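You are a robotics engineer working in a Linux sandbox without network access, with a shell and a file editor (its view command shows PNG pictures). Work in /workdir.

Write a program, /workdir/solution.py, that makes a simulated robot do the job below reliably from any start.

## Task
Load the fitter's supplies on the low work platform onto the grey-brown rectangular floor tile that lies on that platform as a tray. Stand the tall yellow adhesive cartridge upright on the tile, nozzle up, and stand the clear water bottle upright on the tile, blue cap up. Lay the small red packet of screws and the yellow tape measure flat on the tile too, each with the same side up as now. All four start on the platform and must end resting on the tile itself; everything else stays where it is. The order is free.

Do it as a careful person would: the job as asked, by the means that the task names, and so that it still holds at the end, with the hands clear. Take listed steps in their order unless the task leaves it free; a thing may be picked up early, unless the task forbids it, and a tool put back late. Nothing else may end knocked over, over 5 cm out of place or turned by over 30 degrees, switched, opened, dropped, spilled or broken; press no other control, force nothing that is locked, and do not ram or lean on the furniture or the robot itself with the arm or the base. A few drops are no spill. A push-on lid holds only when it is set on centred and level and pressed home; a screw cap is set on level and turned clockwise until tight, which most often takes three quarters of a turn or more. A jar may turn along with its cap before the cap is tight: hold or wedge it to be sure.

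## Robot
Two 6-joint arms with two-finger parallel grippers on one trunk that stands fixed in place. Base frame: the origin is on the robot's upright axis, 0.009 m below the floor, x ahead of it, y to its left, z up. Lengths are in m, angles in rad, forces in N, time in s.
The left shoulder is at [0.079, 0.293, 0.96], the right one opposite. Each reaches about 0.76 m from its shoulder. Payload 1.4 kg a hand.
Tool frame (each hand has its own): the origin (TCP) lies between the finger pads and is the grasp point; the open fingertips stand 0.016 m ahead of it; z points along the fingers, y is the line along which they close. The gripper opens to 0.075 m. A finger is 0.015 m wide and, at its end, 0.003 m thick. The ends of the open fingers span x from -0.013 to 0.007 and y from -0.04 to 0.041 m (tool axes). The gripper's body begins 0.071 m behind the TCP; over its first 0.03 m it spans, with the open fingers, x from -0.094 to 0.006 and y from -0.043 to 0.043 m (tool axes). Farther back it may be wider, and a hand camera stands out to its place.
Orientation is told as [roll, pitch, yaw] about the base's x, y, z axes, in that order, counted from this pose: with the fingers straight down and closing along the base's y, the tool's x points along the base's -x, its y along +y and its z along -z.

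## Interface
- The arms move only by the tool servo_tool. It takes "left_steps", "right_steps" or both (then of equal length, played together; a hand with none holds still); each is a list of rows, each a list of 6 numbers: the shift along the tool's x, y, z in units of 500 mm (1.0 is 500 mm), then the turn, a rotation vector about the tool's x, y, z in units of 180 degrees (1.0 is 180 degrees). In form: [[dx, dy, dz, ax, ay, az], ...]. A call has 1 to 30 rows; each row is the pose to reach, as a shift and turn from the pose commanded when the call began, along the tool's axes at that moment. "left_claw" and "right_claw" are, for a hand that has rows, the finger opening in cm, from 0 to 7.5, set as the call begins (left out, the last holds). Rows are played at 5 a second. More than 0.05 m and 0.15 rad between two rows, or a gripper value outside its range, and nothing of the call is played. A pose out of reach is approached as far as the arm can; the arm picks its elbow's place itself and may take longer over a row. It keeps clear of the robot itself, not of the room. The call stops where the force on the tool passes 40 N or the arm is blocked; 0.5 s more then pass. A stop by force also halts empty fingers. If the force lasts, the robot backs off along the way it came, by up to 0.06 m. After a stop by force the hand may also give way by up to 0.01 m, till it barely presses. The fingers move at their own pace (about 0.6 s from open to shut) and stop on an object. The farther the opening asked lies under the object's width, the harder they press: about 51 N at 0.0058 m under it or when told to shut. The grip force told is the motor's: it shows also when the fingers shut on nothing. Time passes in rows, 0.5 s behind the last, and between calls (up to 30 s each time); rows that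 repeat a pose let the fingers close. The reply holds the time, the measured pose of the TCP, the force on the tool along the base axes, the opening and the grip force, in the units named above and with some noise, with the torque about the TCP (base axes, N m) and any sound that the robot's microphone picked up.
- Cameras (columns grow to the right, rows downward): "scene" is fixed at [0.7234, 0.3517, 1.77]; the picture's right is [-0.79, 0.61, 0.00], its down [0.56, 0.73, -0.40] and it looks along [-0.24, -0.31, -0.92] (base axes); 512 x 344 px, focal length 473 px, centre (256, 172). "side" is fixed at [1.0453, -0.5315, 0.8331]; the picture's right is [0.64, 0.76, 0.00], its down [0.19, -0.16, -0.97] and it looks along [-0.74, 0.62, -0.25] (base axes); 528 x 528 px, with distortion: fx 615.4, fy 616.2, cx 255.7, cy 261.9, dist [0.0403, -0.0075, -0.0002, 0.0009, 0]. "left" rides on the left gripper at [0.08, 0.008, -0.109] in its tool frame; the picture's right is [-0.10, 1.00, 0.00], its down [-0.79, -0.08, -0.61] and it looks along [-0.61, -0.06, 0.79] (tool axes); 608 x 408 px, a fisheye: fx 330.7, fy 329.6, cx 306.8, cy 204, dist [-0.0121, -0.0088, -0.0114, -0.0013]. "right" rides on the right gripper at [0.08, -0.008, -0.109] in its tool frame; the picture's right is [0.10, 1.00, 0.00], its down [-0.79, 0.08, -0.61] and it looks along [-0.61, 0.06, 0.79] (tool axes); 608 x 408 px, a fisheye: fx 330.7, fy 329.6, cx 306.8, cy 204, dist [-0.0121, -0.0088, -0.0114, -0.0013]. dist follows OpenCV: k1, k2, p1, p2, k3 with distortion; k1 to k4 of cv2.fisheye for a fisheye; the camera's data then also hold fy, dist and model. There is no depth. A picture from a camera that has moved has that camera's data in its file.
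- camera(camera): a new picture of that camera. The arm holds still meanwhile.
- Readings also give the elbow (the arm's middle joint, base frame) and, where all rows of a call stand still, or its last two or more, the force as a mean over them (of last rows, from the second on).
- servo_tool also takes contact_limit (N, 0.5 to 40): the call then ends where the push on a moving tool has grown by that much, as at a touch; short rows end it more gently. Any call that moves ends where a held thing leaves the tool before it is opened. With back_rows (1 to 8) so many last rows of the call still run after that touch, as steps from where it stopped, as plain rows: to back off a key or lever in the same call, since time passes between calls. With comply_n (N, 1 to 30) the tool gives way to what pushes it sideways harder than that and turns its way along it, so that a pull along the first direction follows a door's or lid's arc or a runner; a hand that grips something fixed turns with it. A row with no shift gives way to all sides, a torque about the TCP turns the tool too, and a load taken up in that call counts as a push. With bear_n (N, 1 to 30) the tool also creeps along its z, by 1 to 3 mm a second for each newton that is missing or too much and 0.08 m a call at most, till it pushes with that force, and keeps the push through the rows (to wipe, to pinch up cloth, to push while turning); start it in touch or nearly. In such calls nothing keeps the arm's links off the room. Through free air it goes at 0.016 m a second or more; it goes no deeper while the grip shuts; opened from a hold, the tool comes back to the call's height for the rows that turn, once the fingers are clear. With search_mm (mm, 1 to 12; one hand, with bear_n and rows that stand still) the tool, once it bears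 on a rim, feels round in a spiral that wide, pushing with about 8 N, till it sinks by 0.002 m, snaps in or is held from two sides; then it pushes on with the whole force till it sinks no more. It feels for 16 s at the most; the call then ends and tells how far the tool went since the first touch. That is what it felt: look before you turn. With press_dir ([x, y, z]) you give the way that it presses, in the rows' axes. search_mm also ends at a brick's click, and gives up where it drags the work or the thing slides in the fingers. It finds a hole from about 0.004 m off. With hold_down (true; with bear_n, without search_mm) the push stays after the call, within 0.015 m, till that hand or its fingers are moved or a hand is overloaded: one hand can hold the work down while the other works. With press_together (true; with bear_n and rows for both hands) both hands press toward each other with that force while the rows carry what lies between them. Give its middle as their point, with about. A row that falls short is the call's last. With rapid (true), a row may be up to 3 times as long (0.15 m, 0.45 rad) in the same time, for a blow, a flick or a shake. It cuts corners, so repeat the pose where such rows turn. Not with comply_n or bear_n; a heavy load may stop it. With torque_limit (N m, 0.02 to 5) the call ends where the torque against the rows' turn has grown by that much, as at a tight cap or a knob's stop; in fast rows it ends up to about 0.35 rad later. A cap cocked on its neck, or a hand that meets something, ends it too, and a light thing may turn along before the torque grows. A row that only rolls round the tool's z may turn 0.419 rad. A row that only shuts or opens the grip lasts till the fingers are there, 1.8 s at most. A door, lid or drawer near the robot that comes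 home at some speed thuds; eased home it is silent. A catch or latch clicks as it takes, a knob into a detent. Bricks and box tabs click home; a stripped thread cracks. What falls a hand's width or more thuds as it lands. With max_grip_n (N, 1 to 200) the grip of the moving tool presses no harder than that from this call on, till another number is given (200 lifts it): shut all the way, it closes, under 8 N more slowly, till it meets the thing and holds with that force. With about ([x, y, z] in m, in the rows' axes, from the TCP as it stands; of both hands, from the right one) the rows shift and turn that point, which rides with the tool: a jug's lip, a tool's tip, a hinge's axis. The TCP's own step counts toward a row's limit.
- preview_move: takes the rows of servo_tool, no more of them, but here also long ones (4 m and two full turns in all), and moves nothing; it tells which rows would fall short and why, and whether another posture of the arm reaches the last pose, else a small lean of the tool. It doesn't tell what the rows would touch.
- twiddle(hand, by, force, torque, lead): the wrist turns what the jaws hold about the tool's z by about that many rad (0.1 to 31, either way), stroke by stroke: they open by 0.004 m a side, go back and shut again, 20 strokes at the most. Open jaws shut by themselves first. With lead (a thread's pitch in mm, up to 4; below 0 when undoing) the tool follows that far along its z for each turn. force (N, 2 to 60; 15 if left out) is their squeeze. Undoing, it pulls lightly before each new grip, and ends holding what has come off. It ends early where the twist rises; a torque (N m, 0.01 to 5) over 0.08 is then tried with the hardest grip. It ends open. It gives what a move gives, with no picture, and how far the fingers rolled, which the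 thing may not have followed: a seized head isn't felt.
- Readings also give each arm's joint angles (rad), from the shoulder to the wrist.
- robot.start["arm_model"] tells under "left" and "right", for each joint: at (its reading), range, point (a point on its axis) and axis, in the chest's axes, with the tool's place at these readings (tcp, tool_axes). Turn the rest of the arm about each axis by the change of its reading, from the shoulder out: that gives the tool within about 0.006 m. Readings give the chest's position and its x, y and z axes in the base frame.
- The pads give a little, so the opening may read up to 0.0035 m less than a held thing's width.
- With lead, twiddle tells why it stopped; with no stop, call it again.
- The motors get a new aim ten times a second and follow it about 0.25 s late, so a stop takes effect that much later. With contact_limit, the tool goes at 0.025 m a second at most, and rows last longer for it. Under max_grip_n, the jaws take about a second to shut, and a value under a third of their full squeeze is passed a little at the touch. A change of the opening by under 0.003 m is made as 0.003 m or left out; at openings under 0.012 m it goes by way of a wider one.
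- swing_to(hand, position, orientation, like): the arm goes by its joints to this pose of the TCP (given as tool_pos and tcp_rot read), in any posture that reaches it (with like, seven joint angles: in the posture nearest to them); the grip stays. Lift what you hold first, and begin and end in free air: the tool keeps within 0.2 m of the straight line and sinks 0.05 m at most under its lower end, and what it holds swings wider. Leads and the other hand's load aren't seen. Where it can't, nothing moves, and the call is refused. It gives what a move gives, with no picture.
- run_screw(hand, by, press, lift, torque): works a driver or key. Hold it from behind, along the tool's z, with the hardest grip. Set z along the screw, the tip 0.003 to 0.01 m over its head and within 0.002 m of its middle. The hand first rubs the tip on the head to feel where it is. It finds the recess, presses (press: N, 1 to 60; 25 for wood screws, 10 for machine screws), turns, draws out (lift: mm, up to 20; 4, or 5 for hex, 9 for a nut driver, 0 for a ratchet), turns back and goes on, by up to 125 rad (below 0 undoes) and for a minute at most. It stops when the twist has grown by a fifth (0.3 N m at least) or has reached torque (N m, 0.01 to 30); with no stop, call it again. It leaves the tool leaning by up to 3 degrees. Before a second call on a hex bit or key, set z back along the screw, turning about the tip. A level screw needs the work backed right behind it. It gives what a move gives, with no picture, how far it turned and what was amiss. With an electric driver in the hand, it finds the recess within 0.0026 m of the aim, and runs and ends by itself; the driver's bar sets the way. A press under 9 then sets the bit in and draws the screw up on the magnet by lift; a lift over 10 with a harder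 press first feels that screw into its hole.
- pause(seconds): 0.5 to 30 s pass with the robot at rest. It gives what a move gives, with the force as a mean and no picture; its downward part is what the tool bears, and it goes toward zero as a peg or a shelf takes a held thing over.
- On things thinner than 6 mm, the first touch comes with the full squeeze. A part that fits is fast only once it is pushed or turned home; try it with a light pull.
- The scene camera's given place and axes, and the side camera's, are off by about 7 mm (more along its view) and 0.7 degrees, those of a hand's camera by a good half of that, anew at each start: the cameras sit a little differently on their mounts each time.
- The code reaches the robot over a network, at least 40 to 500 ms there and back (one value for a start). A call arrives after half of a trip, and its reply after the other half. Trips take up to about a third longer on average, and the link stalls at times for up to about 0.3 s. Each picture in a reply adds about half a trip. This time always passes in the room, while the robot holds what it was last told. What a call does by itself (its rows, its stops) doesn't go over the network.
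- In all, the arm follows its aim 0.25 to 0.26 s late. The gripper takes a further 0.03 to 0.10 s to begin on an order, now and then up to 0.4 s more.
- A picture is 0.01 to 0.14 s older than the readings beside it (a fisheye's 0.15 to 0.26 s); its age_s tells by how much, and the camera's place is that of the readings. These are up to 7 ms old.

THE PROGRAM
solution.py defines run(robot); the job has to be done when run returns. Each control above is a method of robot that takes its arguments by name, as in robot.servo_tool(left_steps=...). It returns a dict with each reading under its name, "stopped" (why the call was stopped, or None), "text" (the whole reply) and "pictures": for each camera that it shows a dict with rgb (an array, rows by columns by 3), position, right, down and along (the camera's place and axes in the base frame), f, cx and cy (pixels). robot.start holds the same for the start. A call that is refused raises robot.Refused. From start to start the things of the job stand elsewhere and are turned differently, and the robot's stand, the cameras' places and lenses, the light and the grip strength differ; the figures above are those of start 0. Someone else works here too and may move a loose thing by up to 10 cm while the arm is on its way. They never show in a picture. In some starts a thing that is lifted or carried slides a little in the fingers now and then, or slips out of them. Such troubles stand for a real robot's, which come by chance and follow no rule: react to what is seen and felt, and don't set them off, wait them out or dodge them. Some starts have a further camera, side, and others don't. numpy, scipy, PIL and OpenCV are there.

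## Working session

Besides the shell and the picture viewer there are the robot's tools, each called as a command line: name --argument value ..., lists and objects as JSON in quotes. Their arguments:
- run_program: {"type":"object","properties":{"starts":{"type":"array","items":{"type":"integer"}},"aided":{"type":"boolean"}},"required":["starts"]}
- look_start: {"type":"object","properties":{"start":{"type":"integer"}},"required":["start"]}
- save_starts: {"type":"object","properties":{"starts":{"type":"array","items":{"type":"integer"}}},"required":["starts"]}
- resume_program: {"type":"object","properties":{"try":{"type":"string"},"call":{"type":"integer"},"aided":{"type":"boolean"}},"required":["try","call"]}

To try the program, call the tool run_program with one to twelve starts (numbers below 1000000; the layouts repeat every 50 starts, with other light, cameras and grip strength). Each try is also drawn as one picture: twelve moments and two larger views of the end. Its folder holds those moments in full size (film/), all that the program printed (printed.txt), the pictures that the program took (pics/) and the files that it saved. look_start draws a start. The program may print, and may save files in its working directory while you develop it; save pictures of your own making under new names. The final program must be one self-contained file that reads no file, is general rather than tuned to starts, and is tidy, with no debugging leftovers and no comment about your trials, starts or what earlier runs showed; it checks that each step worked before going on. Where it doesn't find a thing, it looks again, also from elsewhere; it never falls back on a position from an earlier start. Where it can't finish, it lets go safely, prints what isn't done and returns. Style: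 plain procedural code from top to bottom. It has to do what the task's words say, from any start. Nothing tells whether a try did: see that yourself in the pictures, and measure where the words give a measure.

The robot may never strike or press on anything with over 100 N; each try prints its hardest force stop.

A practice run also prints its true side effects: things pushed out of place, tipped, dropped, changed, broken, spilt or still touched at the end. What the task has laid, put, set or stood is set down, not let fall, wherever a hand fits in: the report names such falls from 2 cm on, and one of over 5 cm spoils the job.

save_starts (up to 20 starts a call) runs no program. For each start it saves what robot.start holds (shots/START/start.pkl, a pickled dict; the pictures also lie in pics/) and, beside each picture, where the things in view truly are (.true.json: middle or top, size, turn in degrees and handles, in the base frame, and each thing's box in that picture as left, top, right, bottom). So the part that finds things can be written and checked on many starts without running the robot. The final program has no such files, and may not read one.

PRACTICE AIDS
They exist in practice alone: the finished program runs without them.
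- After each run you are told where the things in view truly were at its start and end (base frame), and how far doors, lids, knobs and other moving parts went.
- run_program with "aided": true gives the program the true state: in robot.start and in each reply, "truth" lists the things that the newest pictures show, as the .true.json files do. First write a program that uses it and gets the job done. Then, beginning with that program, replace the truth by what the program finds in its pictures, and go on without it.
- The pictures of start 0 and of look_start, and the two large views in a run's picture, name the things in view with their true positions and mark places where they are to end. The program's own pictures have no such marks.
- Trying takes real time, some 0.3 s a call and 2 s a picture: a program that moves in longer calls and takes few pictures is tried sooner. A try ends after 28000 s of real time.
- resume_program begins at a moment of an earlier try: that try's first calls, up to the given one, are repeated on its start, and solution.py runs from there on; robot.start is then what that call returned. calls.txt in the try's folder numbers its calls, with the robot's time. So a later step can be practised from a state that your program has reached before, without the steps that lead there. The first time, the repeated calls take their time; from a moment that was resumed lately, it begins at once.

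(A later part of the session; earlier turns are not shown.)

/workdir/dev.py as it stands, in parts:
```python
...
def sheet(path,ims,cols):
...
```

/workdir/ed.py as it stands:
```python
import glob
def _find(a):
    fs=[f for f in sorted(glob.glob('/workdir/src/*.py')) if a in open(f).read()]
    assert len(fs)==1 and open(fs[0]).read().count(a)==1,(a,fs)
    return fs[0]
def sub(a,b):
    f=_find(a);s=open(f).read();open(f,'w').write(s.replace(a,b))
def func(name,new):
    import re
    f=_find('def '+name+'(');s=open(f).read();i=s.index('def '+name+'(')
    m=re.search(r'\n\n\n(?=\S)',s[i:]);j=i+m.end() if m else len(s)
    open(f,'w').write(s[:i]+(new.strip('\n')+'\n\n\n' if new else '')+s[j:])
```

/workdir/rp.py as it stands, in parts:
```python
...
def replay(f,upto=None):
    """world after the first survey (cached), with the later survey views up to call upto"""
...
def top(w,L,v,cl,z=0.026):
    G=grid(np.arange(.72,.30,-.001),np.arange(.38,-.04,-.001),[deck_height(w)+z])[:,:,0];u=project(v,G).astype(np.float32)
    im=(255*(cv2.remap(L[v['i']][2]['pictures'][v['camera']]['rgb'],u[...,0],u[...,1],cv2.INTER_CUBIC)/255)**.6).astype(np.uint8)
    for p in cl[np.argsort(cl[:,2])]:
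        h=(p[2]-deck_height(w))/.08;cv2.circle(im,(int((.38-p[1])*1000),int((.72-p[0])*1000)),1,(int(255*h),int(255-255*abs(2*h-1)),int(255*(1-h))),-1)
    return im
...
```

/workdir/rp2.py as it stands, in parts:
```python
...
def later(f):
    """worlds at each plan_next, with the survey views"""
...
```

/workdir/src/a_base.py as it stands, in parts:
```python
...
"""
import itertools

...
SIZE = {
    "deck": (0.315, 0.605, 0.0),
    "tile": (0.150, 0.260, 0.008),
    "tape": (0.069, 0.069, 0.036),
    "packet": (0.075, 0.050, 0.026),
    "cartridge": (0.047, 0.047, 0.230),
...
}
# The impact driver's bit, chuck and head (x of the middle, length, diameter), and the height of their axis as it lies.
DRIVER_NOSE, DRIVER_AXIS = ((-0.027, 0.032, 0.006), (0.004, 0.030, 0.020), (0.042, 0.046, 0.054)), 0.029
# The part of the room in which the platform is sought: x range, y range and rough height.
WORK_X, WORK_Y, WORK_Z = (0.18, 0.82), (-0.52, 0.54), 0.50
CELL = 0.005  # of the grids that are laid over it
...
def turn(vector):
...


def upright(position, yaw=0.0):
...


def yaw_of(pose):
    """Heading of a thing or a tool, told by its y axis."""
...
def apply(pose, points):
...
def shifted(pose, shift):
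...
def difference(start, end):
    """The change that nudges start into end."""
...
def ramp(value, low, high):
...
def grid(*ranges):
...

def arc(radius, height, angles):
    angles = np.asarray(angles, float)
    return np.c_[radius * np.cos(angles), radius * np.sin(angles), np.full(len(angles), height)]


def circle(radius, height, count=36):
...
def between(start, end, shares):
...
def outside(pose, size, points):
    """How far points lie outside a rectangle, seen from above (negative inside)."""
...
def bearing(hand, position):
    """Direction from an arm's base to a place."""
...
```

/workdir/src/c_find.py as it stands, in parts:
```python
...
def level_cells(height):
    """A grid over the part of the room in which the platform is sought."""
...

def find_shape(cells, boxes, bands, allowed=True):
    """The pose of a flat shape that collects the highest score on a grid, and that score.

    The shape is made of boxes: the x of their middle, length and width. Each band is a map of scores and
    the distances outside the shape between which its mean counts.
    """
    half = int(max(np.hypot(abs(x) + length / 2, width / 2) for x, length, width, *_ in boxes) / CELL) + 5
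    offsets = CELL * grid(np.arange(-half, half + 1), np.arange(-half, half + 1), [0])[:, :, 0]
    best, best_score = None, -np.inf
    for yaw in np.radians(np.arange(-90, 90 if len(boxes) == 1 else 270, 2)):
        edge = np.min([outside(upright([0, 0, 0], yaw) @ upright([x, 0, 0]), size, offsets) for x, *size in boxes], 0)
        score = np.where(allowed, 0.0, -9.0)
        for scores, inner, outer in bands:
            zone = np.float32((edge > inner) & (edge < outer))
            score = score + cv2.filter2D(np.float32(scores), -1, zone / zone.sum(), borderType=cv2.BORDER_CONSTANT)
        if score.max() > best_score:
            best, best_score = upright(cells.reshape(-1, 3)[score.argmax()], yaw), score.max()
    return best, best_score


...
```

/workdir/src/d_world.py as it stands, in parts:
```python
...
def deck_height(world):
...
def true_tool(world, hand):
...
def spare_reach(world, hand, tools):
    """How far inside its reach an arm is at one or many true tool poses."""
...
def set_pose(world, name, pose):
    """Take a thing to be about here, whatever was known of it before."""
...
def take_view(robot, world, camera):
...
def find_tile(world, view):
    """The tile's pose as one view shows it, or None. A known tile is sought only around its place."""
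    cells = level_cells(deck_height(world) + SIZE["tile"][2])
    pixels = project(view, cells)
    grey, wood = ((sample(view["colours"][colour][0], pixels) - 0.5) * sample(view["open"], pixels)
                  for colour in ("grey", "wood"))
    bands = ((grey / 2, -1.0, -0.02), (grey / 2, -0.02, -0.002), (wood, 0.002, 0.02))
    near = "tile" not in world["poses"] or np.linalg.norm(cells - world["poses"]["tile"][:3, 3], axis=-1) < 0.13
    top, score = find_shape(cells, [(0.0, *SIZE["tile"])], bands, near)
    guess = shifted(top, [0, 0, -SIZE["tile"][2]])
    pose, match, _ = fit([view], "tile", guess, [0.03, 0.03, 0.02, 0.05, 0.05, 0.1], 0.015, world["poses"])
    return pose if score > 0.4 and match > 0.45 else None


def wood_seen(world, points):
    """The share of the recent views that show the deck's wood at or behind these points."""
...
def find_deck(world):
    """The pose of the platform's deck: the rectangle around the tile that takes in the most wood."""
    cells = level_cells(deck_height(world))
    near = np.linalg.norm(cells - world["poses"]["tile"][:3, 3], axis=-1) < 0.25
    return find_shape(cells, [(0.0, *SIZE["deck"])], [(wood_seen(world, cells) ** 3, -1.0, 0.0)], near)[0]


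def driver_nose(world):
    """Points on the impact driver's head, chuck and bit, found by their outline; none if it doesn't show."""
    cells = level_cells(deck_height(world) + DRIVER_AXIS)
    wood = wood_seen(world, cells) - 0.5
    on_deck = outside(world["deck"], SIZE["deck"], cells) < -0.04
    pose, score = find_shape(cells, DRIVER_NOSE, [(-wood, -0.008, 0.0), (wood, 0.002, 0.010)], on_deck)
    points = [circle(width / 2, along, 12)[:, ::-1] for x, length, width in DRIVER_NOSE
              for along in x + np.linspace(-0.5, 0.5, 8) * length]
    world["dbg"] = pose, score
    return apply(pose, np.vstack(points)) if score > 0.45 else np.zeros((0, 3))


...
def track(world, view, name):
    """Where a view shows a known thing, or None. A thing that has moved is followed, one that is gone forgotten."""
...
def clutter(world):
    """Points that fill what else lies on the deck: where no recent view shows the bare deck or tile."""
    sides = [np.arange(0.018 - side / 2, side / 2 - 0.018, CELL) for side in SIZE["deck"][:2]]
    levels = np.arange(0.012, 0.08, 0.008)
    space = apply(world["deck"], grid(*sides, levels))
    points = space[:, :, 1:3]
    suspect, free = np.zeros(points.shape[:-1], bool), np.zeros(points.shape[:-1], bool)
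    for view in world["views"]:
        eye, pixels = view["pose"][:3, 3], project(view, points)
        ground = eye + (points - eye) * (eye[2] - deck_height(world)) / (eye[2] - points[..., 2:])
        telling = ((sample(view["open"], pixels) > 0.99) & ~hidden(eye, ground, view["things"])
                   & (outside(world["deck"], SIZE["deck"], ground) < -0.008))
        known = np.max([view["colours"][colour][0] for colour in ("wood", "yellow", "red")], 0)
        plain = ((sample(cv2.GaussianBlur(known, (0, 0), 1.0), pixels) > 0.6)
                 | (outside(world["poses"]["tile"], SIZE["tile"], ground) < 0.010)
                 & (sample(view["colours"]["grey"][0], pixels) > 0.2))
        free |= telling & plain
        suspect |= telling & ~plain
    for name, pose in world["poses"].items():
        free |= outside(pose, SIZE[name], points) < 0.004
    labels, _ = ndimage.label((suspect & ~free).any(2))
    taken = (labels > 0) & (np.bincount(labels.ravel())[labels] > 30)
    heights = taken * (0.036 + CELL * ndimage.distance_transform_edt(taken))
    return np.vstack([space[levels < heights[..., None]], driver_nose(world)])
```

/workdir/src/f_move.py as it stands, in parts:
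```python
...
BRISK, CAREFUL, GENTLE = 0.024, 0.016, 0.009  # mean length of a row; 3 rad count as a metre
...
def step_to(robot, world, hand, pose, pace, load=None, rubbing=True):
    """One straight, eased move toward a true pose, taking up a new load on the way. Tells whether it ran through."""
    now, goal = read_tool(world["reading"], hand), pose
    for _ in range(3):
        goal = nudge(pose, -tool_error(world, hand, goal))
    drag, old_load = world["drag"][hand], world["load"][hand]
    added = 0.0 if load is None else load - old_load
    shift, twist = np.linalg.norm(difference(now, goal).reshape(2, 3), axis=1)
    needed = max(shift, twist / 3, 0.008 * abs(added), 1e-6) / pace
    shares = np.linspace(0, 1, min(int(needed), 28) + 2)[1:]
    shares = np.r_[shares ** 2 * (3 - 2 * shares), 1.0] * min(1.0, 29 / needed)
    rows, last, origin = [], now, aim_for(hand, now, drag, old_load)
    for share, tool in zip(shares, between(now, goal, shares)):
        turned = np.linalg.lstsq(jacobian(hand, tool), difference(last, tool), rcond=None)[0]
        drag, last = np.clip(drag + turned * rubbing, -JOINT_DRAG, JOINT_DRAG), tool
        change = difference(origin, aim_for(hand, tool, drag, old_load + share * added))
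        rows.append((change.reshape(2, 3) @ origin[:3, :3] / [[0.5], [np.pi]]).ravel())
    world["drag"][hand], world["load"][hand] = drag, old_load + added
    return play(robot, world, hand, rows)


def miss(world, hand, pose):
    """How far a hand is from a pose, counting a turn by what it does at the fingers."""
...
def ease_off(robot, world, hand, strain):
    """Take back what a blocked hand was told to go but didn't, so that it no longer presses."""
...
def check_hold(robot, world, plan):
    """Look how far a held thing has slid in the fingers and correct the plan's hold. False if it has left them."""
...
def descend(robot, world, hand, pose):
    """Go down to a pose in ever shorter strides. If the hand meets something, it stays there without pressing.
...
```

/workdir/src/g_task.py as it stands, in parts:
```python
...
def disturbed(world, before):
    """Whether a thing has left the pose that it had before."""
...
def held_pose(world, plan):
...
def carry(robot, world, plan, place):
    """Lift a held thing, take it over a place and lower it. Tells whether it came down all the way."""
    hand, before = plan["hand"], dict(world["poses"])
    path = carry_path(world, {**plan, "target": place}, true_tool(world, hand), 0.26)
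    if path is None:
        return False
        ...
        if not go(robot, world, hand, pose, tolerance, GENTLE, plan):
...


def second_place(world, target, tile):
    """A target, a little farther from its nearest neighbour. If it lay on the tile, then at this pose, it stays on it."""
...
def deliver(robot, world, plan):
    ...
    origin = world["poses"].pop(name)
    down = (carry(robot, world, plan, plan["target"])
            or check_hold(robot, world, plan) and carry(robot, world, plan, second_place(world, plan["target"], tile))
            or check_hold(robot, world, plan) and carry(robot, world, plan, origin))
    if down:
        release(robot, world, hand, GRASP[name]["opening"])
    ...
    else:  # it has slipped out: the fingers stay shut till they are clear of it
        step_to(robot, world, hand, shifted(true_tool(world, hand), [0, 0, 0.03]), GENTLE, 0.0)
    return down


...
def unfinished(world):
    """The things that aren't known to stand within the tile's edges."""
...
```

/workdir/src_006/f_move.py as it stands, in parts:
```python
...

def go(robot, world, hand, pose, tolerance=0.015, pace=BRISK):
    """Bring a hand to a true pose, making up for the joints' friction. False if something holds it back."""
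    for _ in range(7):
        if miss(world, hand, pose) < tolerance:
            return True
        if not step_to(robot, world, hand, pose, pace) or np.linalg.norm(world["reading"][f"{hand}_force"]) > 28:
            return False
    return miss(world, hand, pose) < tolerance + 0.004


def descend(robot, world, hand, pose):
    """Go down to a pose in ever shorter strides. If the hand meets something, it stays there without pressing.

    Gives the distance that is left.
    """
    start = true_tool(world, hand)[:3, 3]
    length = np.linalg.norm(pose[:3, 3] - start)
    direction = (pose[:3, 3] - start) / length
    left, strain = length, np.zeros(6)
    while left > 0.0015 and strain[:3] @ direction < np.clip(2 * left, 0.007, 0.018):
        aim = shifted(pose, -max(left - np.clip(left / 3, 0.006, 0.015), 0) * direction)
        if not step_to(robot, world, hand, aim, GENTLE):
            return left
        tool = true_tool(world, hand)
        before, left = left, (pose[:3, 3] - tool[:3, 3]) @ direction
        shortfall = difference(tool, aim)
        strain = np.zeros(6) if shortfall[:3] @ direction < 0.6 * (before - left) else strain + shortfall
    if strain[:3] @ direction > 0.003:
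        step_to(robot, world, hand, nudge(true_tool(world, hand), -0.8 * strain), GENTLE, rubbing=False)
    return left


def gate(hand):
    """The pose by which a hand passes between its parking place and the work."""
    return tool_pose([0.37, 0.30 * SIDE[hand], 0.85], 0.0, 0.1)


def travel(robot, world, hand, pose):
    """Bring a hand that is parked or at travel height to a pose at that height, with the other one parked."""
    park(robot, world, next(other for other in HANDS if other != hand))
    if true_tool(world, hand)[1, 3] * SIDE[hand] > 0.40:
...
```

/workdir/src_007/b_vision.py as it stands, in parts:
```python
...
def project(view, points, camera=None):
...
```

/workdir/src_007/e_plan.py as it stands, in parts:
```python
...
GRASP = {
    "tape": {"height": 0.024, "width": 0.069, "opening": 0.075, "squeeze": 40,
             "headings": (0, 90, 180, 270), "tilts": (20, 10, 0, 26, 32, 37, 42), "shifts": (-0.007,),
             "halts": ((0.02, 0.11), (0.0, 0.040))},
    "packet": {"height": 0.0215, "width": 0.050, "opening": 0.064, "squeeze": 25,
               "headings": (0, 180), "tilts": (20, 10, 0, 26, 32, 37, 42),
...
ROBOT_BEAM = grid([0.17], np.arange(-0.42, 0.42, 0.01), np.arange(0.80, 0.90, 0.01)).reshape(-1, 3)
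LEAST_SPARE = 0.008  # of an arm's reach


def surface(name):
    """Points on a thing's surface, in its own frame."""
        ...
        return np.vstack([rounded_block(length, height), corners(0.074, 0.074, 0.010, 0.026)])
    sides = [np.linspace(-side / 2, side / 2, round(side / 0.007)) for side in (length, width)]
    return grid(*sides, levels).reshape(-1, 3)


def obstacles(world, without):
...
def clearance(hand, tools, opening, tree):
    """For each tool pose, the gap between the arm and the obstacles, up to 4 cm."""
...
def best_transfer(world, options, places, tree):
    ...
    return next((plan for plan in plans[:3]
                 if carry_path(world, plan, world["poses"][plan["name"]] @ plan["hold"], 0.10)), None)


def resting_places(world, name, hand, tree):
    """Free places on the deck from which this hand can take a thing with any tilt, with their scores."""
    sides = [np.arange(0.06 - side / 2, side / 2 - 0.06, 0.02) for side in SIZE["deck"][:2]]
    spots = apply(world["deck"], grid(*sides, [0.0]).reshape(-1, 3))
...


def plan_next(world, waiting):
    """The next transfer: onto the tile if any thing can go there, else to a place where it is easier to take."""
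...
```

```bash
cd /workdir && cat > e6.py <<'E'
from ed import *
func('find_shape','''
def find_shape(cells, bands, allowed, turns=180):
    """The pose of a flat shape that collects the highest score on a grid, and that score.

    Each band is a map of scores, a rectangle of the shape (x, y, length, width) and the distances outside
    that rectangle between which the map's mean counts. The shape is tried through so many degrees.
    """
    half = int(max(np.hypot(*box[:2]) + np.hypot(*box[2:4]) / 2 for _, box, _, _ in bands) / CELL) + 5
    offsets = CELL * grid(np.arange(-half, half + 1), np.arange(-half, half + 1), [0])[:, :, 0]
    best, best_score = None, -np.inf
    for yaw in np.radians(np.arange(-90, turns - 90, 2)):
        score = np.where(allowed, 0.0, -9.0)
        for scores, (x, y, *size), inner, outer in bands:
            edge = outside(upright([0, 0, 0], yaw) @ upright([x, y, 0]), size, offsets)
            zone = np.float32((edge > inner) & (edge < outer))
            score = score + cv2.filter2D(np.float32(scores), -1, zone / zone.sum(), borderType=cv2.BORDER_CONSTANT)
        if score.max() > best_score:
            best, best_score = upright(cells.reshape(-1, 3)[score.argmax()], yaw), score.max()
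    return best, best_score
''')
sub('''    bands = ((grey / 2, -1.0, -0.02), (grey / 2, -0.02, -0.002), (wood, 0.002, 0.02))
''','''    box = (0, 0, *SIZE["tile"])
    bands = ((grey / 2, box, -1.0, -0.02), (grey / 2, box, -0.02, -0.002), (wood, box, 0.002, 0.02))
''')
sub('find_shape(cells, [(0.0, *SIZE["tile"])], bands, near)','find_shape(cells, bands, near)')
sub('find_shape(cells, [(0.0, *SIZE["deck"])], [(wood_seen(world, cells) ** 3, -1.0, 0.0)], near)','find_shape(cells, [(wood_seen(world, cells) ** 3, (0, 0, *SIZE["deck"]), -1.0, 0.0)], near)')
func('driver_nose','''
def driver_points(world):
    """Points that fill the impact driver, which is found by its outline; none if it doesn't show."""
    cells = level_cells(deck_height(world) + DRIVER["head"][4] / 2)
    wood = wood_seen(world, cells) - 0.5
    bands = [(-wood, DRIVER[part], -1.0, 0.0) for part in ("bit", "chuck", "head", "handle")]
    bands += [(wood, DRIVER[part], 0.002, 0.012) for part in ("bit", "chuck", "head")]
    pose, score = find_shape(cells, bands, outside(world["deck"], SIZE["deck"], cells) < 0, 360)
    world["dbg"] = pose, score, find_shape(cells, bands, (outside(world["deck"], SIZE["deck"], cells) < 0)&(np.linalg.norm(cells-pose[:3,3],axis=-1)>.025), 360)[1]
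    parts = [grid(spaced(length) + x, spaced(width) + y, spaced(height) + height / 2).reshape(-1, 3)
             for x, y, length, width, height in DRIVER.values() if score > 1.7]
    return apply(upright([*pose[:2, 3], deck_height(world)], yaw_of(pose)), np.vstack([np.zeros((0, 3)), *parts]))
''')
sub('driver_nose(world)])','driver_points(world)])')
sub('''# The impact driver's bit, chuck and head (x of the middle, length, diameter), and the height of their axis as it lies.
DRIVER_NOSE, DRIVER_AXIS = ((-0.027, 0.032, 0.006), (0.004, 0.030, 0.020), (0.042, 0.046, 0.054)), 0.029
''','''# The impact driver as it lies on its side, in boxes: x, y, length, width and the height of the top.
DRIVER = {"bit": (-0.027, 0.0, 0.032, 0.006, 0.032), "chuck": (0.004, 0.0, 0.030, 0.020, 0.038),
          "head": (0.075, 0.0, 0.106, 0.054, 0.058), "handle": (0.076, 0.075, 0.044, 0.096, 0.048)}
''')
sub('''def arc(radius''','''def spaced(length, step=0.005):
    """Evenly spaced numbers that span a length, centred on zero."""
    return np.linspace(-length / 2, length / 2, round(length / step) + 1)


def arc(radius''')
sub('''    sides = [np.arange(0.018 - side / 2, side / 2 - 0.018, CELL) for side in SIZE["deck"][:2]]''','''    sides = [spaced(side - 0.035, CELL) for side in SIZE["deck"][:2]]''')
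sub('''    sides = [np.linspace(-side / 2, side / 2, round(side / 0.007)) for side in (length, width)]
    return grid(*sides, levels).reshape(-1, 3)''','''    return grid(spaced(length, 0.008), spaced(width, 0.008), levels).reshape(-1, 3)''')
sub('''    sides = [np.arange(0.06 - side / 2, side / 2 - 0.06, 0.02) for side in SIZE["deck"][:2]]''','''    sides = [spaced(side - 0.125, 0.02) for side in SIZE["deck"][:2]]''')
E
python e6.py; cat > t_bit.py <<'E'
from rp2 import *
for f in sorted(glob.glob('runs/00[567]*')):
    w,L,N,TS,tv=replay(f)
    ch=TS[30].get('impact driver chuck');P=upright(ch['centre'],np.arctan2(-ch['axis'][1],-ch['axis'][0]));o=''
    for w in (later(f)[0][:8:3] if '007' in f else [w]):
        t=time.time();driver_points(w);p,s,s2=w['dbg'];d=apply(np.linalg.inv(P)@p,[-.042,0,0])*1000+[42,0,0]
        o+=' (%.0f %.0f %.0f° %.2f/%.2f)'%(*d[:2],np.degrees(yaw_of(np.linalg.inv(P)@p)),s,s2)
    print(f[5:],o)
print(time.time()-t)
E
python t_bit.py
```

```text
005_start1  (2 -0 -3° 1.47/1.40)
005_start2  (3 -1 -5° 1.55/1.49)
005_start3  (2 -2 1° 1.68/1.37)
005_start4  (-42 -137 -81° 1.50/1.46)
005_start5  (4 -2 -0° 1.51/1.44)
005_start6  (2 -2 -0° 1.55/1.37)
006_start10  (-3 1 -4° 1.55/1.46)
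006_start12  (1 -2 -1° 1.56/1.50)
006_start13  (0 -1 -6° 1.57/1.55)
006_start17  (-117 186 45° 1.50/1.39)
006_start19  (-112 -110 89° 1.49/1.46)
006_start7  (-43 -138 -79° 1.56/1.44)
006_start8  (-27 -135 -87° 1.51/1.44)
006_start9  (1 -1 -3° 1.57/1.40)
007_start19  (-112 -110 89° 1.49/1.45) (-105 150 85° 1.38/1.36) (0 1 -1° 1.54/1.41)
007_start2  (-149 -109 77° 1.49/1.43) (8 -1 1° 1.48/1.42) (104 -346 83° 1.61/1.53)
007_start57  (-37 -137 -87° 1.56/1.48) (-37 -137 -87° 1.59/1.49) (-38 -57 -85° 1.51/1.49)
007_start58  (-27 -140 -87° 1.52/1.50) (-27 -140 -87° 1.60/1.54) (-27 -140 -87° 1.57/1.52)
007_start59  (-45 -140 -81° 1.44/1.44) (1 -4 1° 1.54/1.46)
007_start7  (-42 -143 -79° 1.56/1.44) (-41 -57 -81° 1.46/1.45) (-42 -47 -81° 1.58/1.45)
007_start8  (-27 -135 -87° 1.54/1.43) (-22 -60 -87° 1.50/1.47)
007_start9  (1 -1 -3° 1.70/1.40) (1 -1 -3° 1.56/1.39)
5.093124151229858
```

```bash
cd /workdir && cat > e7.py <<'E'
from ed import *
func('find_shape','''
def patch(box, inner=-1.0, outer=0.0):
    """A pattern of weights that averages what lies between two distances outside a box (x, y, length, width)."""
    offsets = grid(spaced(0.70, CELL), spaced(0.70, CELL), [0.0])[:, :, 0]
    edge = outside(upright([*box[:2], 0]), box[2:], offsets)
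    zone = np.float32((edge > inner) & (edge < outer))
    return zone / zone.sum()


def find_pattern(cells, layers, allowed, degrees=180):
    """The pose on a grid at which patterns, each laid over its map, collect the highest score; and that score."""
    best, best_score = None, -np.inf
    for yaw in range(-90, degrees - 90, 2):
        score = np.where(allowed, 0.0, -9.0)
        for image, pattern in layers:
            turning = cv2.getRotationMatrix2D((len(pattern) // 2,) * 2, yaw, 1)
            score = score + cv2.filter2D(np.float32(image), -1, cv2.warpAffine(pattern, turning, pattern.shape),
                                         borderType=cv2.BORDER_CONSTANT)
        if score.max() > best_score:
            best, best_score = upright(cells.reshape(-1, 3)[score.argmax()], np.radians(yaw)), score.max()
    return best, best_score
''')
sub('''    bands = ((grey / 2, box, -1.0, -0.02), (grey / 2, box, -0.02, -0.002), (wood, box, 0.002, 0.02))
''','''    layers = [(grey / 2, patch(box, -1.0, -0.02) + patch(box, -0.02, -0.002)), (wood, patch(box, 0.002, 0.02))]
''')
sub('top, score = find_shape(cells, bands, near)','top, score = find_pattern(cells, layers, near)')
sub('find_shape(cells, [(wood_seen(world, cells) ** 3, (0, 0, *SIZE["deck"]), -1.0, 0.0)], near)','find_pattern(cells, [(wood_seen(world, cells) ** 3, patch((0, 0, *SIZE["deck"])))], near)')
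func('driver_points','''
def driver_points(world):
    """Points that fill the impact driver, which is found by its outline; none if it doesn't show."""
    cells = level_cells(deck_height(world) + DRIVER["head"][4] / 2)
    beside = [(-0.025, 0.012, 0.03, 0.012), (0.0, 0.022, 0.024, 0.012), (0.033, 0.037, 0.026, 0.012)]
    pattern = (sum(patch((x, side * y, *size)) for x, y, *size in beside for side in (-1, 1)) / 6
               - sum(patch(box) for box in DRIVER.values()) / len(DRIVER))
    on_deck = outside(world["deck"], SIZE["deck"], cells) < 0
    pose, score = find_pattern(cells, [(wood_seen(world, cells), pattern)], on_deck, 360)
    world["dbg"] = pose, score, find_pattern(cells, [(wood_seen(world, cells), pattern)], on_deck&(np.linalg.norm(cells-pose[:3,3],axis=-1)>.03), 360)[1]
    if score < 0.6:
        return np.zeros((0, 3))
    parts = [grid(x + spaced(length), y + spaced(width), top / 2 + spaced(top)).reshape(-1, 3)
             for x, y, length, width, top in DRIVER.values()]
    return apply(upright([*pose[:2, 3], deck_height(world)], yaw_of(pose)), np.vstack(parts))
''')
E
python e7.py; python t_bit.py
```

```text
005_start1  (2 -1 5° 0.74/0.61)
005_start2  (3 -0 1° 0.77/0.57)
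005_start3  (2 -0 -1° 0.85/0.58)
005_start4  (5 -2 1° 0.74/0.65)
005_start5  (9 -3 2° 0.79/0.58)
005_start6  (2 -2 -0° 0.78/0.56)
006_start10  (2 -5 4° 0.80/0.60)
006_start12  (6 -4 1° 0.77/0.60)
006_start13  (5 -6 2° 0.80/0.55)
006_start17  (4 -3 5° 0.70/0.54)
006_start19  (5 -1 1° 0.71/0.60)
006_start7  (3 -1 3° 0.71/0.59)
006_start8  (3 -4 1° 0.78/0.56)
006_start9  (6 -1 3° 0.77/0.53)
007_start19  (5 -1 1° 0.69/0.59) (5 -1 1° 0.74/0.50) (5 -1 1° 0.80/0.48)
007_start2  (8 -1 1° 0.74/0.57) (8 -1 1° 0.76/0.49) (8 -1 1° 0.77/0.64)
007_start57  (3 -1 3° 0.77/0.57) (3 -1 3° 0.75/0.56) (8 -1 3° 0.76/0.52)
007_start58  (3 -1 -3° 0.76/0.57) (3 -1 -3° 0.78/0.50) (8 -1 -3° 0.78/0.52)
007_start59  (6 -4 1° 0.72/0.54) (6 -4 1° 0.77/0.50)
007_start7  (3 -1 3° 0.73/0.59) (3 -3 -1° 0.74/0.48) (8 -3 -1° 0.74/0.55)
007_start8  (3 -2 -1° 0.77/0.56) (3 -1 -3° 0.77/0.48)
007_start9  (6 -1 3° 0.78/0.53) (6 -1 3° 0.78/0.50)
1.097846508026123
```

```bash
cd /workdir && sed -i '/world\["dbg"\]/d' src/*.py && cat > e8.py <<'E'
from ed import *
sub('grid(x + spaced(length), y + spaced(width)','grid(x + spaced(length + 0.008), y + spaced(width)')
func('carry_path','''
def carry_path(world, plan, start, lifts):
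    """A way for a held thing from the tool pose start to just over its target, or None.

    It is as low and short as the obstacles allow, and keeps the thing only briefly over the tile's edge.
    """
    name, hand, hold = plan["name"], plan["hand"], plan["hold"]
    tree, end = obstacles(world, name), plan["target"] @ hold
    load = apply(np.linalg.inv(hold), np.vstack([np.zeros(3), surface(name)[::3]]))
    detours = sorted(grid(spaced(0.32, 0.04), spaced(0.32, 0.04), [0.0]).reshape(-1, 3), key=np.linalg.norm)

    def carried(tools):
        return load @ tools[:, :3, :3].transpose(0, 2, 1) + tools[:, None, :3, 3]

    def gaps(tools):
        nearest = tree.query(carried(tools), distance_upper_bound=0.02)[0].min(1, initial=0.02)
        return np.minimum(clearance(hand, tools, GRASP[name]["width"], tree), nearest)

    # The thing is lifted off a little away from whatever is close beside it.
    asides = np.vstack([np.zeros(3), circle(0.008, 0.0, 8)])
    aside = asides[gaps(np.array([shifted(start, shift + [0, 0, 0.01]) for shift in asides])).argmax()]
    best, best_cost = None, np.inf
    for lift, detour in itertools.product(lifts, detours):
        first, last = (shifted(pose, [0, 0, deck_height(world) + lift + hold[2, 3] - pose[2, 3]])
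                       for pose in (shifted(start, aside), end))
        cost = lift + max(lift - 0.045, 0) + 0.08 * np.linalg.norm(detour)
        middle = shifted(between(first, last, [0.5])[0], detour) if cost < best_cost else None
        if middle is None or outside(world["deck"], SIZE["deck"], middle[:3, 3]) > -0.04:
            continue
        tools = np.array(between(first, middle, np.arange(12) / 12) + between(middle, last, np.arange(13) / 12))
        if spare_reach(world, hand, tools).min() < LEAST_SPARE / 2:
            continue
        # Away from its ends the hand strays more from the way, so the gap has to be wider there.
        found, feet = gaps(tools), carried(tools)[:, 0]
        wanted = np.min(found[[0, -1]] + 0.2 * np.linalg.norm(feet[:, None] - feet[[0, -1]], axis=-1), 1, initial=0.02)
        off_tile = outside(world["poses"]["tile"], SIZE["tile"], feet)
        over_edge = ramp(off_tile, -0.015, 0.005) * ramp(off_tile - SIZE[name][0] / 2, 0.015, -0.005)
        stretch = np.linalg.norm(np.gradient(feet, axis=0), axis=1)
        cost += 3 * np.max(wanted - found, initial=0) + 0.25 * (over_edge @ stretch + 0.1 * over_edge[12])
        if cost < best_cost and found.min() > min(0.005, wanted.min() - 0.001):
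            best, best_cost = [first, middle, last], cost
    return best
''')
sub('''world["poses"][plan["name"]] @ plan["hold"], 0.10)), None)''','''world["poses"][plan["name"]] @ plan["hold"], LIFTS[:-1])), None)''')
sub('''LEAST_SPARE = 0.008''','''LIFTS = (0.028, 0.042, 0.056, 0.075, 0.10, 0.26)  # heights over the deck at which a thing may be carried
LEAST_SPARE = 0.008''')
sub('''    needed = max(shift, twist / 3, 0.008 * abs(added), 1e-6) / pace
    shares = np.linspace(0, 1, min(int(needed), 28) + 2)[1:]
    shares = np.r_[shares ** 2 * (3 - 2 * shares), 1.0] * min(1.0, 29 / needed)
''','''    length = max(shift, twist / 3, 0.008 * abs(added), 1e-6)
    shares = np.linspace(0, 1, min(int(length / pace), 28) + 2)[1:]
    shares = np.r_[shares ** 2 * (3 - 2 * shares), 1.0] * min(1.0, 29 * BRISK / length)
''')
func('go','''
def go(robot, world, hand, pose, tolerance=0.015, pace=BRISK):
    """Bring an empty hand to a true pose, making up for the joints' friction. False if something holds it back."""
    strain, stalls = np.zeros(6), 0
    for _ in range(7):
        before = miss(world, hand, pose)
        if before < tolerance:
            return True
        if not step_to(robot, world, hand, pose, pace):
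            return False
        if miss(world, hand, pose) > max(0.8 * before, 0.010):
            strain, stalls = strain + difference(true_tool(world, hand), pose), stalls + 1
        else:
            strain, stalls = np.zeros(6), 0
        if stalls > 1 or (stalls and np.linalg.norm(world["reading"][f"{hand}_force"]) > 25):
            ease_off(robot, world, hand, strain)
            return False
    return miss(world, hand, pose) < tolerance + 0.004


def bring(robot, world, plan, pose, tolerance):
    """Bring a held thing to a pose, checking the hold after every move. If it catches on something, back off.

    Tells whether it got there.
    """
    hand, strain = plan["hand"], np.zeros(6)
    for _ in range(7):
        start, aim = true_tool(world, hand), pose @ plan["hold"]
        if miss(world, hand, aim) < tolerance:
            return True
        if not (step_to(robot, world, hand, aim, GENTLE) and check_hold(robot, world, plan)):
            return False
        shortfall = difference(true_tool(world, hand), aim)
        held_back = miss(world, hand, aim) > 0.010 and shortfall[:3] @ (aim - start)[:3, 3] > 0
        strain = strain + shortfall if held_back else np.zeros(6)
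        if np.linalg.norm(strain[:3] * [1, 1, 0.5]) > 0.025:
            ease_off(robot, world, hand, strain)
            step_to(robot, world, hand, between(true_tool(world, hand), start, [0.5])[0], GENTLE)
            return False
    return miss(world, hand, pose @ plan["hold"]) < tolerance + 0.004
''')
func('carry','''
def carry(robot, world, plan, place, lifts):
    """Lift a held thing, take it over a place and lower it. Tells whether it came down all the way."""
    hand, before = plan["hand"], dict(world["poses"])
    # The soft arm creeps outward a little as it sets a thing down.
    place = shifted(place, arc(-0.003, 0.0, [bearing(hand, place[:3, 3])])[0])
    path = carry_path(world, {**plan, "target": place}, true_tool(world, hand), lifts)
    if path is None:
        return False
    for pose, tolerance in zip([tool @ np.linalg.inv(plan["hold"]) for tool in path], (0.004, 0.008, 0.003)):
        if not bring(robot, world, plan, pose, tolerance):
            return False
    track(world, take_view(robot, world, "scene"), "tile")
    if disturbed(world, before) or not check_hold(robot, world, plan):
        return False
    descend(robot, world, hand, shifted(place @ plan["hold"], [0, 0, -0.002]))
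    return check_hold(robot, world, plan) and held_pose(world, plan)[2, 3] - place[2, 3] < 0.015
''')
sub('''    down = (carry(robot, world, plan, plan["target"])
            or check_hold(robot, world, plan) and carry(robot, world, plan, second_place(world, plan["target"], tile))
            or check_hold(robot, world, plan) and carry(robot, world, plan, origin))
''','''    down = carry(robot, world, plan, plan["target"], LIFTS)
    for place, lifts in ((second_place(world, plan["target"], tile), LIFTS[1:]), (origin, LIFTS)):
        down = down or (check_hold(robot, world, plan) and carry(robot, world, plan, place, lifts))
''')
sub('''        step_to(robot, world, hand, shifted(true_tool(world, hand), [0, 0, 0.03]), GENTLE, 0.0)
    return down
''','''        step_to(robot, world, hand, shifted(true_tool(world, hand), [0, 0, 0.03]), GENTLE, 0.0)
''')
E
python e8.py; cat > t_seq.py <<'E'
from rp import *
ims=[]
for f in sorted(sum([glob.glob('runs/'+a) for a in sys.argv[2:]],[])):
    w,L,N,TS,tv=replay(f);cl=clutter(w);o=f[5:];real=clutter
    v=w['views'][0];s=.0015;px=lambda p:(int((.36-p[1])/s),int((.72-p[0])/s))
    G=grid(np.arange(.72,.28,-s),np.arange(.36,-.33,-s),[deck_height(w)+.02])[:,:,0];u=project(v,G).astype(np.float32)
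    im=(255*(cv2.remap(L[v['i']][2]['pictures'][v['camera']]['rgb'],u[...,0],u[...,1],cv2.INTER_CUBIC)/255)**.6).astype(np.uint8)
    for p in cl[np.argsort(cl[:,2])]:
        h=(p[2]-deck_height(w))/.08;cv2.circle(im,px(p),0,(int(255*h),int(255-255*abs(2*h-1)),int(255*(1-h))),-1)
    import dev;dev.clutter=lambda w:cl
    for k in range(7):
        u=unfinished(w)
        if not u: break
        t=time.time();p=plan_next(w,u)
        if p is None: o+=' NONE';break
        path=carry_path(w,p,w['poses'][p['name']]@p['hold'],LIFTS);n=p['name']
        o+=' | %s%s %.1f s%.0f t%.0f l%.0f %.0fs'%(n[:2],p['hand'][0].upper(),p['score'],1000*(turn([0,0,-yaw_of(p['hold'])])@p['hold'][:3,3])[0],np.degrees(np.arccos(-p['hold'][2,2])),1000*(path[0][2,3]-p['hold'][2,3]-deck_height(w)),time.time()-t)
        c={'ta':(255,255,0),'ca':(255,128,0),'bo':(0,0,255),'pa':(255,0,0)}[n[:2]]
        cv2.polylines(im,[np.array([px(w['poses'][n][:3,3])]+[px((q@np.linalg.inv(p['hold']))[:3,3]) for q in path])],False,c,1);cv2.circle(im,px((path[1]@np.linalg.inv(p['hold']))[:3,3]),3,c)
        cv2.polylines(im,[cv2.convexHull(np.array([px(q) for q in apply(p['target'],surface(n))]))],True,c,1)
        set_pose(w,n,p['target'])
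    dev.clutter=real;ims.append(im)
    print(o)
sheet('v/'+sys.argv[1]+'.png',ims,3)
E
(python t_seq.py q '005*' > /tmp/a.txt &); python t_seq.py p '007_start19' '007_start[5]?' '007_start9' '006_start1[0237]'; cat /tmp/a.txt
```

```text
006_start10 | taR -0.4 s-7 t32 l28 3s | caR -0.1 s-2 t40 l28 2s | boR -0.1 s-2 t35 l28 2s | paL -2.1 s-14 t42 l56 3s
006_start12 | taR -1.0 s-7 t42 l28 15s | caR -0.6 s-2 t60 l28 9s | boL -0.2 s-2 t35 l28 5s | paL -1.1 s-7 t20 l28 1s | paR -2.7 s-7 t37 l56 1s
006_start13 | taR -0.5 s-7 t32 l28 14s | caR -0.3 s-2 t50 l28 8s | boL -0.2 s-2 t35 l28 4s | paL -4.9 s-28 t26 l28 1s | paR -2.0 s-7 t32 l28 1s
006_start17 | taR -0.7 s-7 t37 l28 15s | caR -0.1 s-2 t40 l28 9s | boR -0.1 s-2 t35 l28 4s | paL -0.9 s-7 t20 l28 1s | paR -0.7 s-7 t42 l28 1s
007_start19 | taR -0.7 s-7 t42 l28 15s | boR -0.2 s-2 t35 l28 5s | caR -0.1 s-2 t40 l28 2s | paL -6.1 s-21 t40 l42 3s
007_start57 | taR -0.9 s-7 t37 l28 4s | caR -0.1 s-2 t40 l28 3s | boR -0.1 s-2 t35 l28 2s | paL -2.3 s-7 t37 l56 3s
007_start58 | taR -0.7 s-7 t32 l28 15s | caR -0.1 s-2 t40 l28 8s | boR -0.1 s-2 t35 l28 5s | paL -1.7 s-7 t20 l28 1s | paR -1.4 s-7 t32 l28 2s
007_start59 | taR -0.7 s-7 t32 l28 4s | caR -0.2 s-2 t40 l28 3s | boR -0.1 s-2 t35 l28 2s | paL -1.9 s-14 t42 l56 3s
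007_start9 | taR -0.8 s-7 t32 l28 4s | caR -0.2 s-2 t40 l28 3s | boR -0.1 s-2 t35 l28 2s | paL -1.8 s-14 t42 l42 3s
005_start1 | taR -0.8 s-7 t42 l28 12s | boR -0.1 s-2 t35 l56 5s | caR -0.1 s-2 t40 l28 1s | paL -2.8 s-14 t42 l56 2s
005_start2 | taR -0.4 s-7 t20 l28 3s | caR -0.1 s-2 t40 l28 2s | boR -0.1 s-2 t35 l28 2s | paL -5.6 s-14 t26 l28 2s
005_start3 | taR -0.6 s-7 t32 l28 3s | caR -0.1 s-2 t40 l28 2s | boR -0.1 s-2 t35 l28 2s | paL -2.1 s-21 t37 l42 2s
005_start4 | caR -0.1 s-2 t40 l28 6s | taR -0.8 s-7 t42 l28 2s | boR -0.1 s-2 t35 l28 2s | paL -2.9 s-14 t26 l56 2s
005_start5 | taR -0.5 s-7 t37 l28 3s | caR -0.1 s-2 t40 l28 2s | boR -0.1 s-2 t35 l28 2s | paL -1.6 s-7 t20 l28 1s | paL -0.8 s-7 t42 l28 1s
005_start6 | taR -1.8 s-7 t10 l28 3s | caL -0.2 s-2 t40 l28 2s | boR -0.1 s-2 t35 l28 2s | paR -2.7 s-14 t42 l42 3s
```

View /workdir/v/p.png

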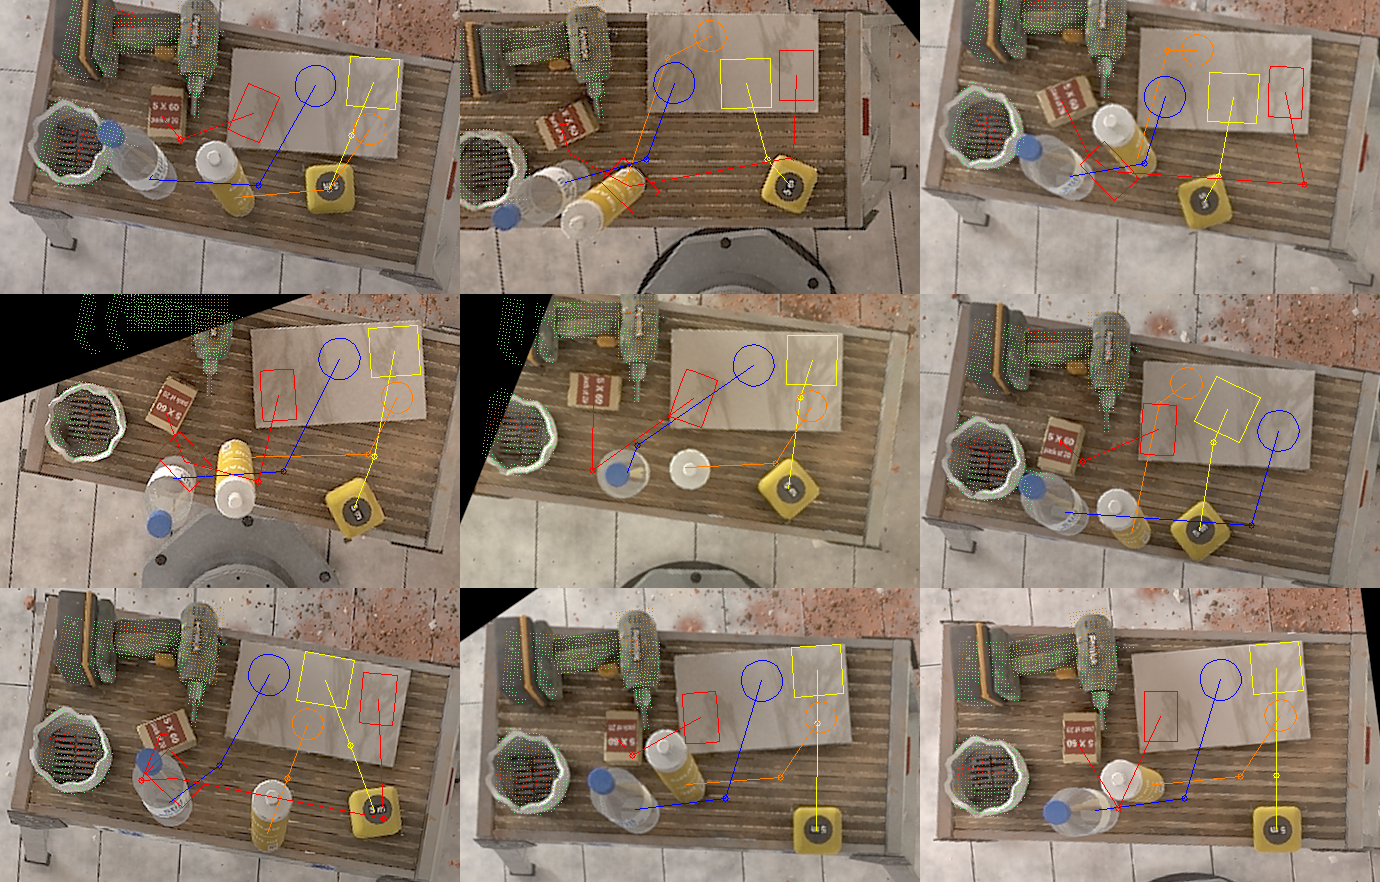

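```bash
cd /workdir && cat > e9.py <<'E'
from ed import *
func('carry_path','''
def carried(plan, tools, points):
    """Where points of a held thing are, for each of these tool poses."""
    poses = np.asarray(tools) @ np.linalg.inv(plan["hold"])
    return points @ poses[:, :3, :3].transpose(0, 2, 1) + poses[:, None, :3, 3]


def carrying_gaps(plan, tools, tree):
    """For each tool pose, the gap between the obstacles and the arm with what it holds, up to 2 cm."""
    nearest = tree.query(carried(plan, tools, surface(plan["name"])[::3]), distance_upper_bound=0.02)[0]
    return np.minimum(clearance(plan["hand"], tools, GRASP[plan["name"]]["width"], tree), nearest.min(1, initial=0.02))


def leg_cost(world, plan, leg, ends, tree):
    """The cost of carrying a thing between two tool poses, as part of a way with these two ends.

    It grows with the length, with nearness to obstacles and with the time spent over the tile's edge.
    """
    length = np.linalg.norm(difference(*leg) * [1, 1, 1, 0.05, 0.05, 0.05])
    if length < 1e-6:
        return 0.0
    tools = between(*leg, np.linspace(0, 1, int(length / 0.015) + 2))
    feet, end_feet = (carried(plan, poses, np.zeros((1, 3)))[:, 0] for poses in (tools, ends))
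    if (spare_reach(world, plan["hand"], tools).min() < LEAST_SPARE / 2
            or outside(world["deck"], SIZE["deck"], feet[-1]) > -0.045 and not np.allclose(leg[1], ends[1])):
        return np.inf
    gaps, end_gaps = (carrying_gaps(plan, poses, tree) for poses in (tools, ends))
    if gaps.min() < min(0.005, end_gaps.min() - 0.001):
        return np.inf
    # Away from its ends the hand strays more from the way, so the gap has to be wider there.
    wanted = np.min(end_gaps + 0.15 * np.linalg.norm(feet[:, None] - end_feet, axis=-1), 1, initial=0.02)
    off_tile = outside(world["poses"]["tile"], SIZE["tile"], feet)
    over_edge = ramp(off_tile, -0.015, 0.005) * ramp(off_tile - SIZE[plan["name"]][0] / 2, 0.015, -0.005)
    return (0.001 + 0.04 * length + 0.1 * length ** 2 + 3 * np.max(wanted - gaps, initial=0)
            + 0.25 * (length * over_edge.mean() + 0.1 * over_edge[-1]))


def carry_path(world, plan, start, lifts):
    """The cheapest level way, with up to two halts, for a held thing from the tool pose start to over its target."""
    tree = obstacles(world, plan["name"])
    # The thing is lifted off a little away from whatever is close beside it.
    asides = [start] + [shifted(start, shift) for shift in circle(0.008, 0.0, 8)]
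    start = asides[carrying_gaps(plan, [shifted(tool, [0, 0, 0.01]) for tool in asides], tree).argmax()]
    offsets = np.vstack([np.zeros(3), *(circle(radius, 0.0, 16) for radius in (0.04, 0.08, 0.12, 0.16))])
    best, best_cost = None, np.inf
    for lift in lifts:
        height_cost = lift + max(lift - 0.045, 0)
        if height_cost > best_cost:
            break
        level = deck_height(world) + lift + plan["hold"][2, 3]
        ends = first, last = [shifted(pose, [0, 0, level - pose[2, 3]]) for pose in (start, plan["target"] @ plan["hold"])]
        leaving = [leg_cost(world, plan, (first, shifted(first, offset)), ends, tree) for offset in offsets]
        arriving = [leg_cost(world, plan, (shifted(last, offset), last), ends, tree) for offset in offsets]
        outer = height_cost + np.add.outer(leaving, arriving)
        least = outer + 0.04 * np.linalg.norm((first - last)[:3, 3] + offsets[:, None] - offsets, axis=-1)
        for i, j in zip(*np.unravel_index(np.argsort(least, None)[:300], least.shape)):
            if least[i, j] < best_cost:
                halts = shifted(first, offsets[i]), shifted(last, offsets[j])
                cost = outer[i, j] + leg_cost(world, plan, halts, ends, tree)
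                if cost < best_cost:
                    best, best_cost = [first, *halts, last], cost
    return best
''')
sub('(0.004, 0.008, 0.003)','(0.004, 0.008, 0.008, 0.003)')
sub('def surface(name):','@functools.cache\ndef surface(name):')
sub('import itertools','import functools\nimport itertools')
E
python e9.py; python -V; (python t_seq.py q '005*' > /tmp/a.txt &); python t_seq.py p '007_start19' '007_start[5]?' '007_start9' '006_start1[0237]'; cat /tmp/a.txt
```

```text
Python 3.13.15
006_start10 | taR -0.4 s-7 t32 l28 5s | caR -0.1 s-2 t40 l28 4s | boR -0.1 s-2 t35 l28 4s | paL -2.1 s-14 t42 l56 8s
006_start12 | taR -1.0 s-7 t42 l28 19s | caR -0.6 s-2 t60 l28 11s | boL -0.2 s-2 t35 l28 8s | paL -1.1 s-7 t20 l28 2s | paR -2.7 s-7 t37 l56 5s
006_start13 | taR -0.5 s-7 t32 l28 18s | caR -0.3 s-2 t50 l28 10s | boL -0.2 s-2 t35 l28 5s | paL -4.9 s-28 t26 l28 2s | paR -2.0 s-7 t32 l42 5s
006_start17 | taR -0.7 s-7 t37 l28 18s | caR -0.1 s-2 t40 l28 10s | boR -0.1 s-2 t35 l28 6s | paL -0.9 s-7 t20 l28 2s | paR -0.7 s-7 t42 l28 4s
007_start19 | taR -0.7 s-7 t42 l28 18s | boR -0.2 s-2 t35 l28 8s | caR -0.1 s-2 t40 l28 3s | paL -6.1 s-21 t40 l42 5s
007_start57 | taR -0.9 s-7 t37 l28 6s | caR -0.1 s-2 t40 l28 4s | boR -0.1 s-2 t35 l28 4s | paL -2.3 s-7 t37 l56 5s
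007_start58 | taR -0.7 s-7 t32 l28 17s | caR -0.1 s-2 t40 l28 11s | boR -0.1 s-2 t35 l28 6s | paL -1.7 s-7 t20 l28 2s | paR -1.4 s-7 t32 l28 6s
007_start59 | taR -0.7 s-7 t32 l28 6s | caR -0.2 s-2 t40 l28 4s | boR -0.1 s-2 t35 l28 4s | paL -1.9 s-14 t42 l28 3s
007_start9 | taR -0.8 s-7 t32 l28 6s | caR -0.2 s-2 t40 l28 4s | boR -0.1 s-2 t35 l28 4s | paL -1.8 s-14 t42 l28 3s
005_start1 | taR -0.8 s-7 t42 l28 15s | boR -0.1 s-2 t35 l56 11s | caR -0.1 s-2 t40 l28 3s | paL -2.8 s-14 t42 l28 3s
005_start2 | taR -0.4 s-7 t20 l28 5s | caR -0.1 s-2 t40 l28 4s | boR -0.1 s-2 t35 l28 3s | paL -5.6 s-14 t26 l28 4s
005_start3 | taR -0.6 s-7 t32 l28 6s | caR -0.1 s-2 t40 l28 4s | boR -0.1 s-2 t35 l28 5s | paL -2.1 s-21 t37 l28 5s
005_start4 | caR -0.1 s-2 t40 l28 8s | taR -0.8 s-7 t42 l28 4s | boR -0.1 s-2 t35 l28 4s | paL -2.9 s-14 t26 l28 3s
005_start5 | taR -0.5 s-7 t37 l28 5s | caR -0.1 s-2 t40 l28 4s | boR -0.1 s-2 t35 l28 3s | paL -1.6 s-7 t20 l28 2s | paL -0.8 s-7 t42 l28 3s
005_start6 | taR -1.8 s-7 t10 l28 5s | caL -0.2 s-2 t40 l28 4s | boR -0.1 s-2 t35 l28 4s | paR -2.7 s-14 t42 l28 6s
```

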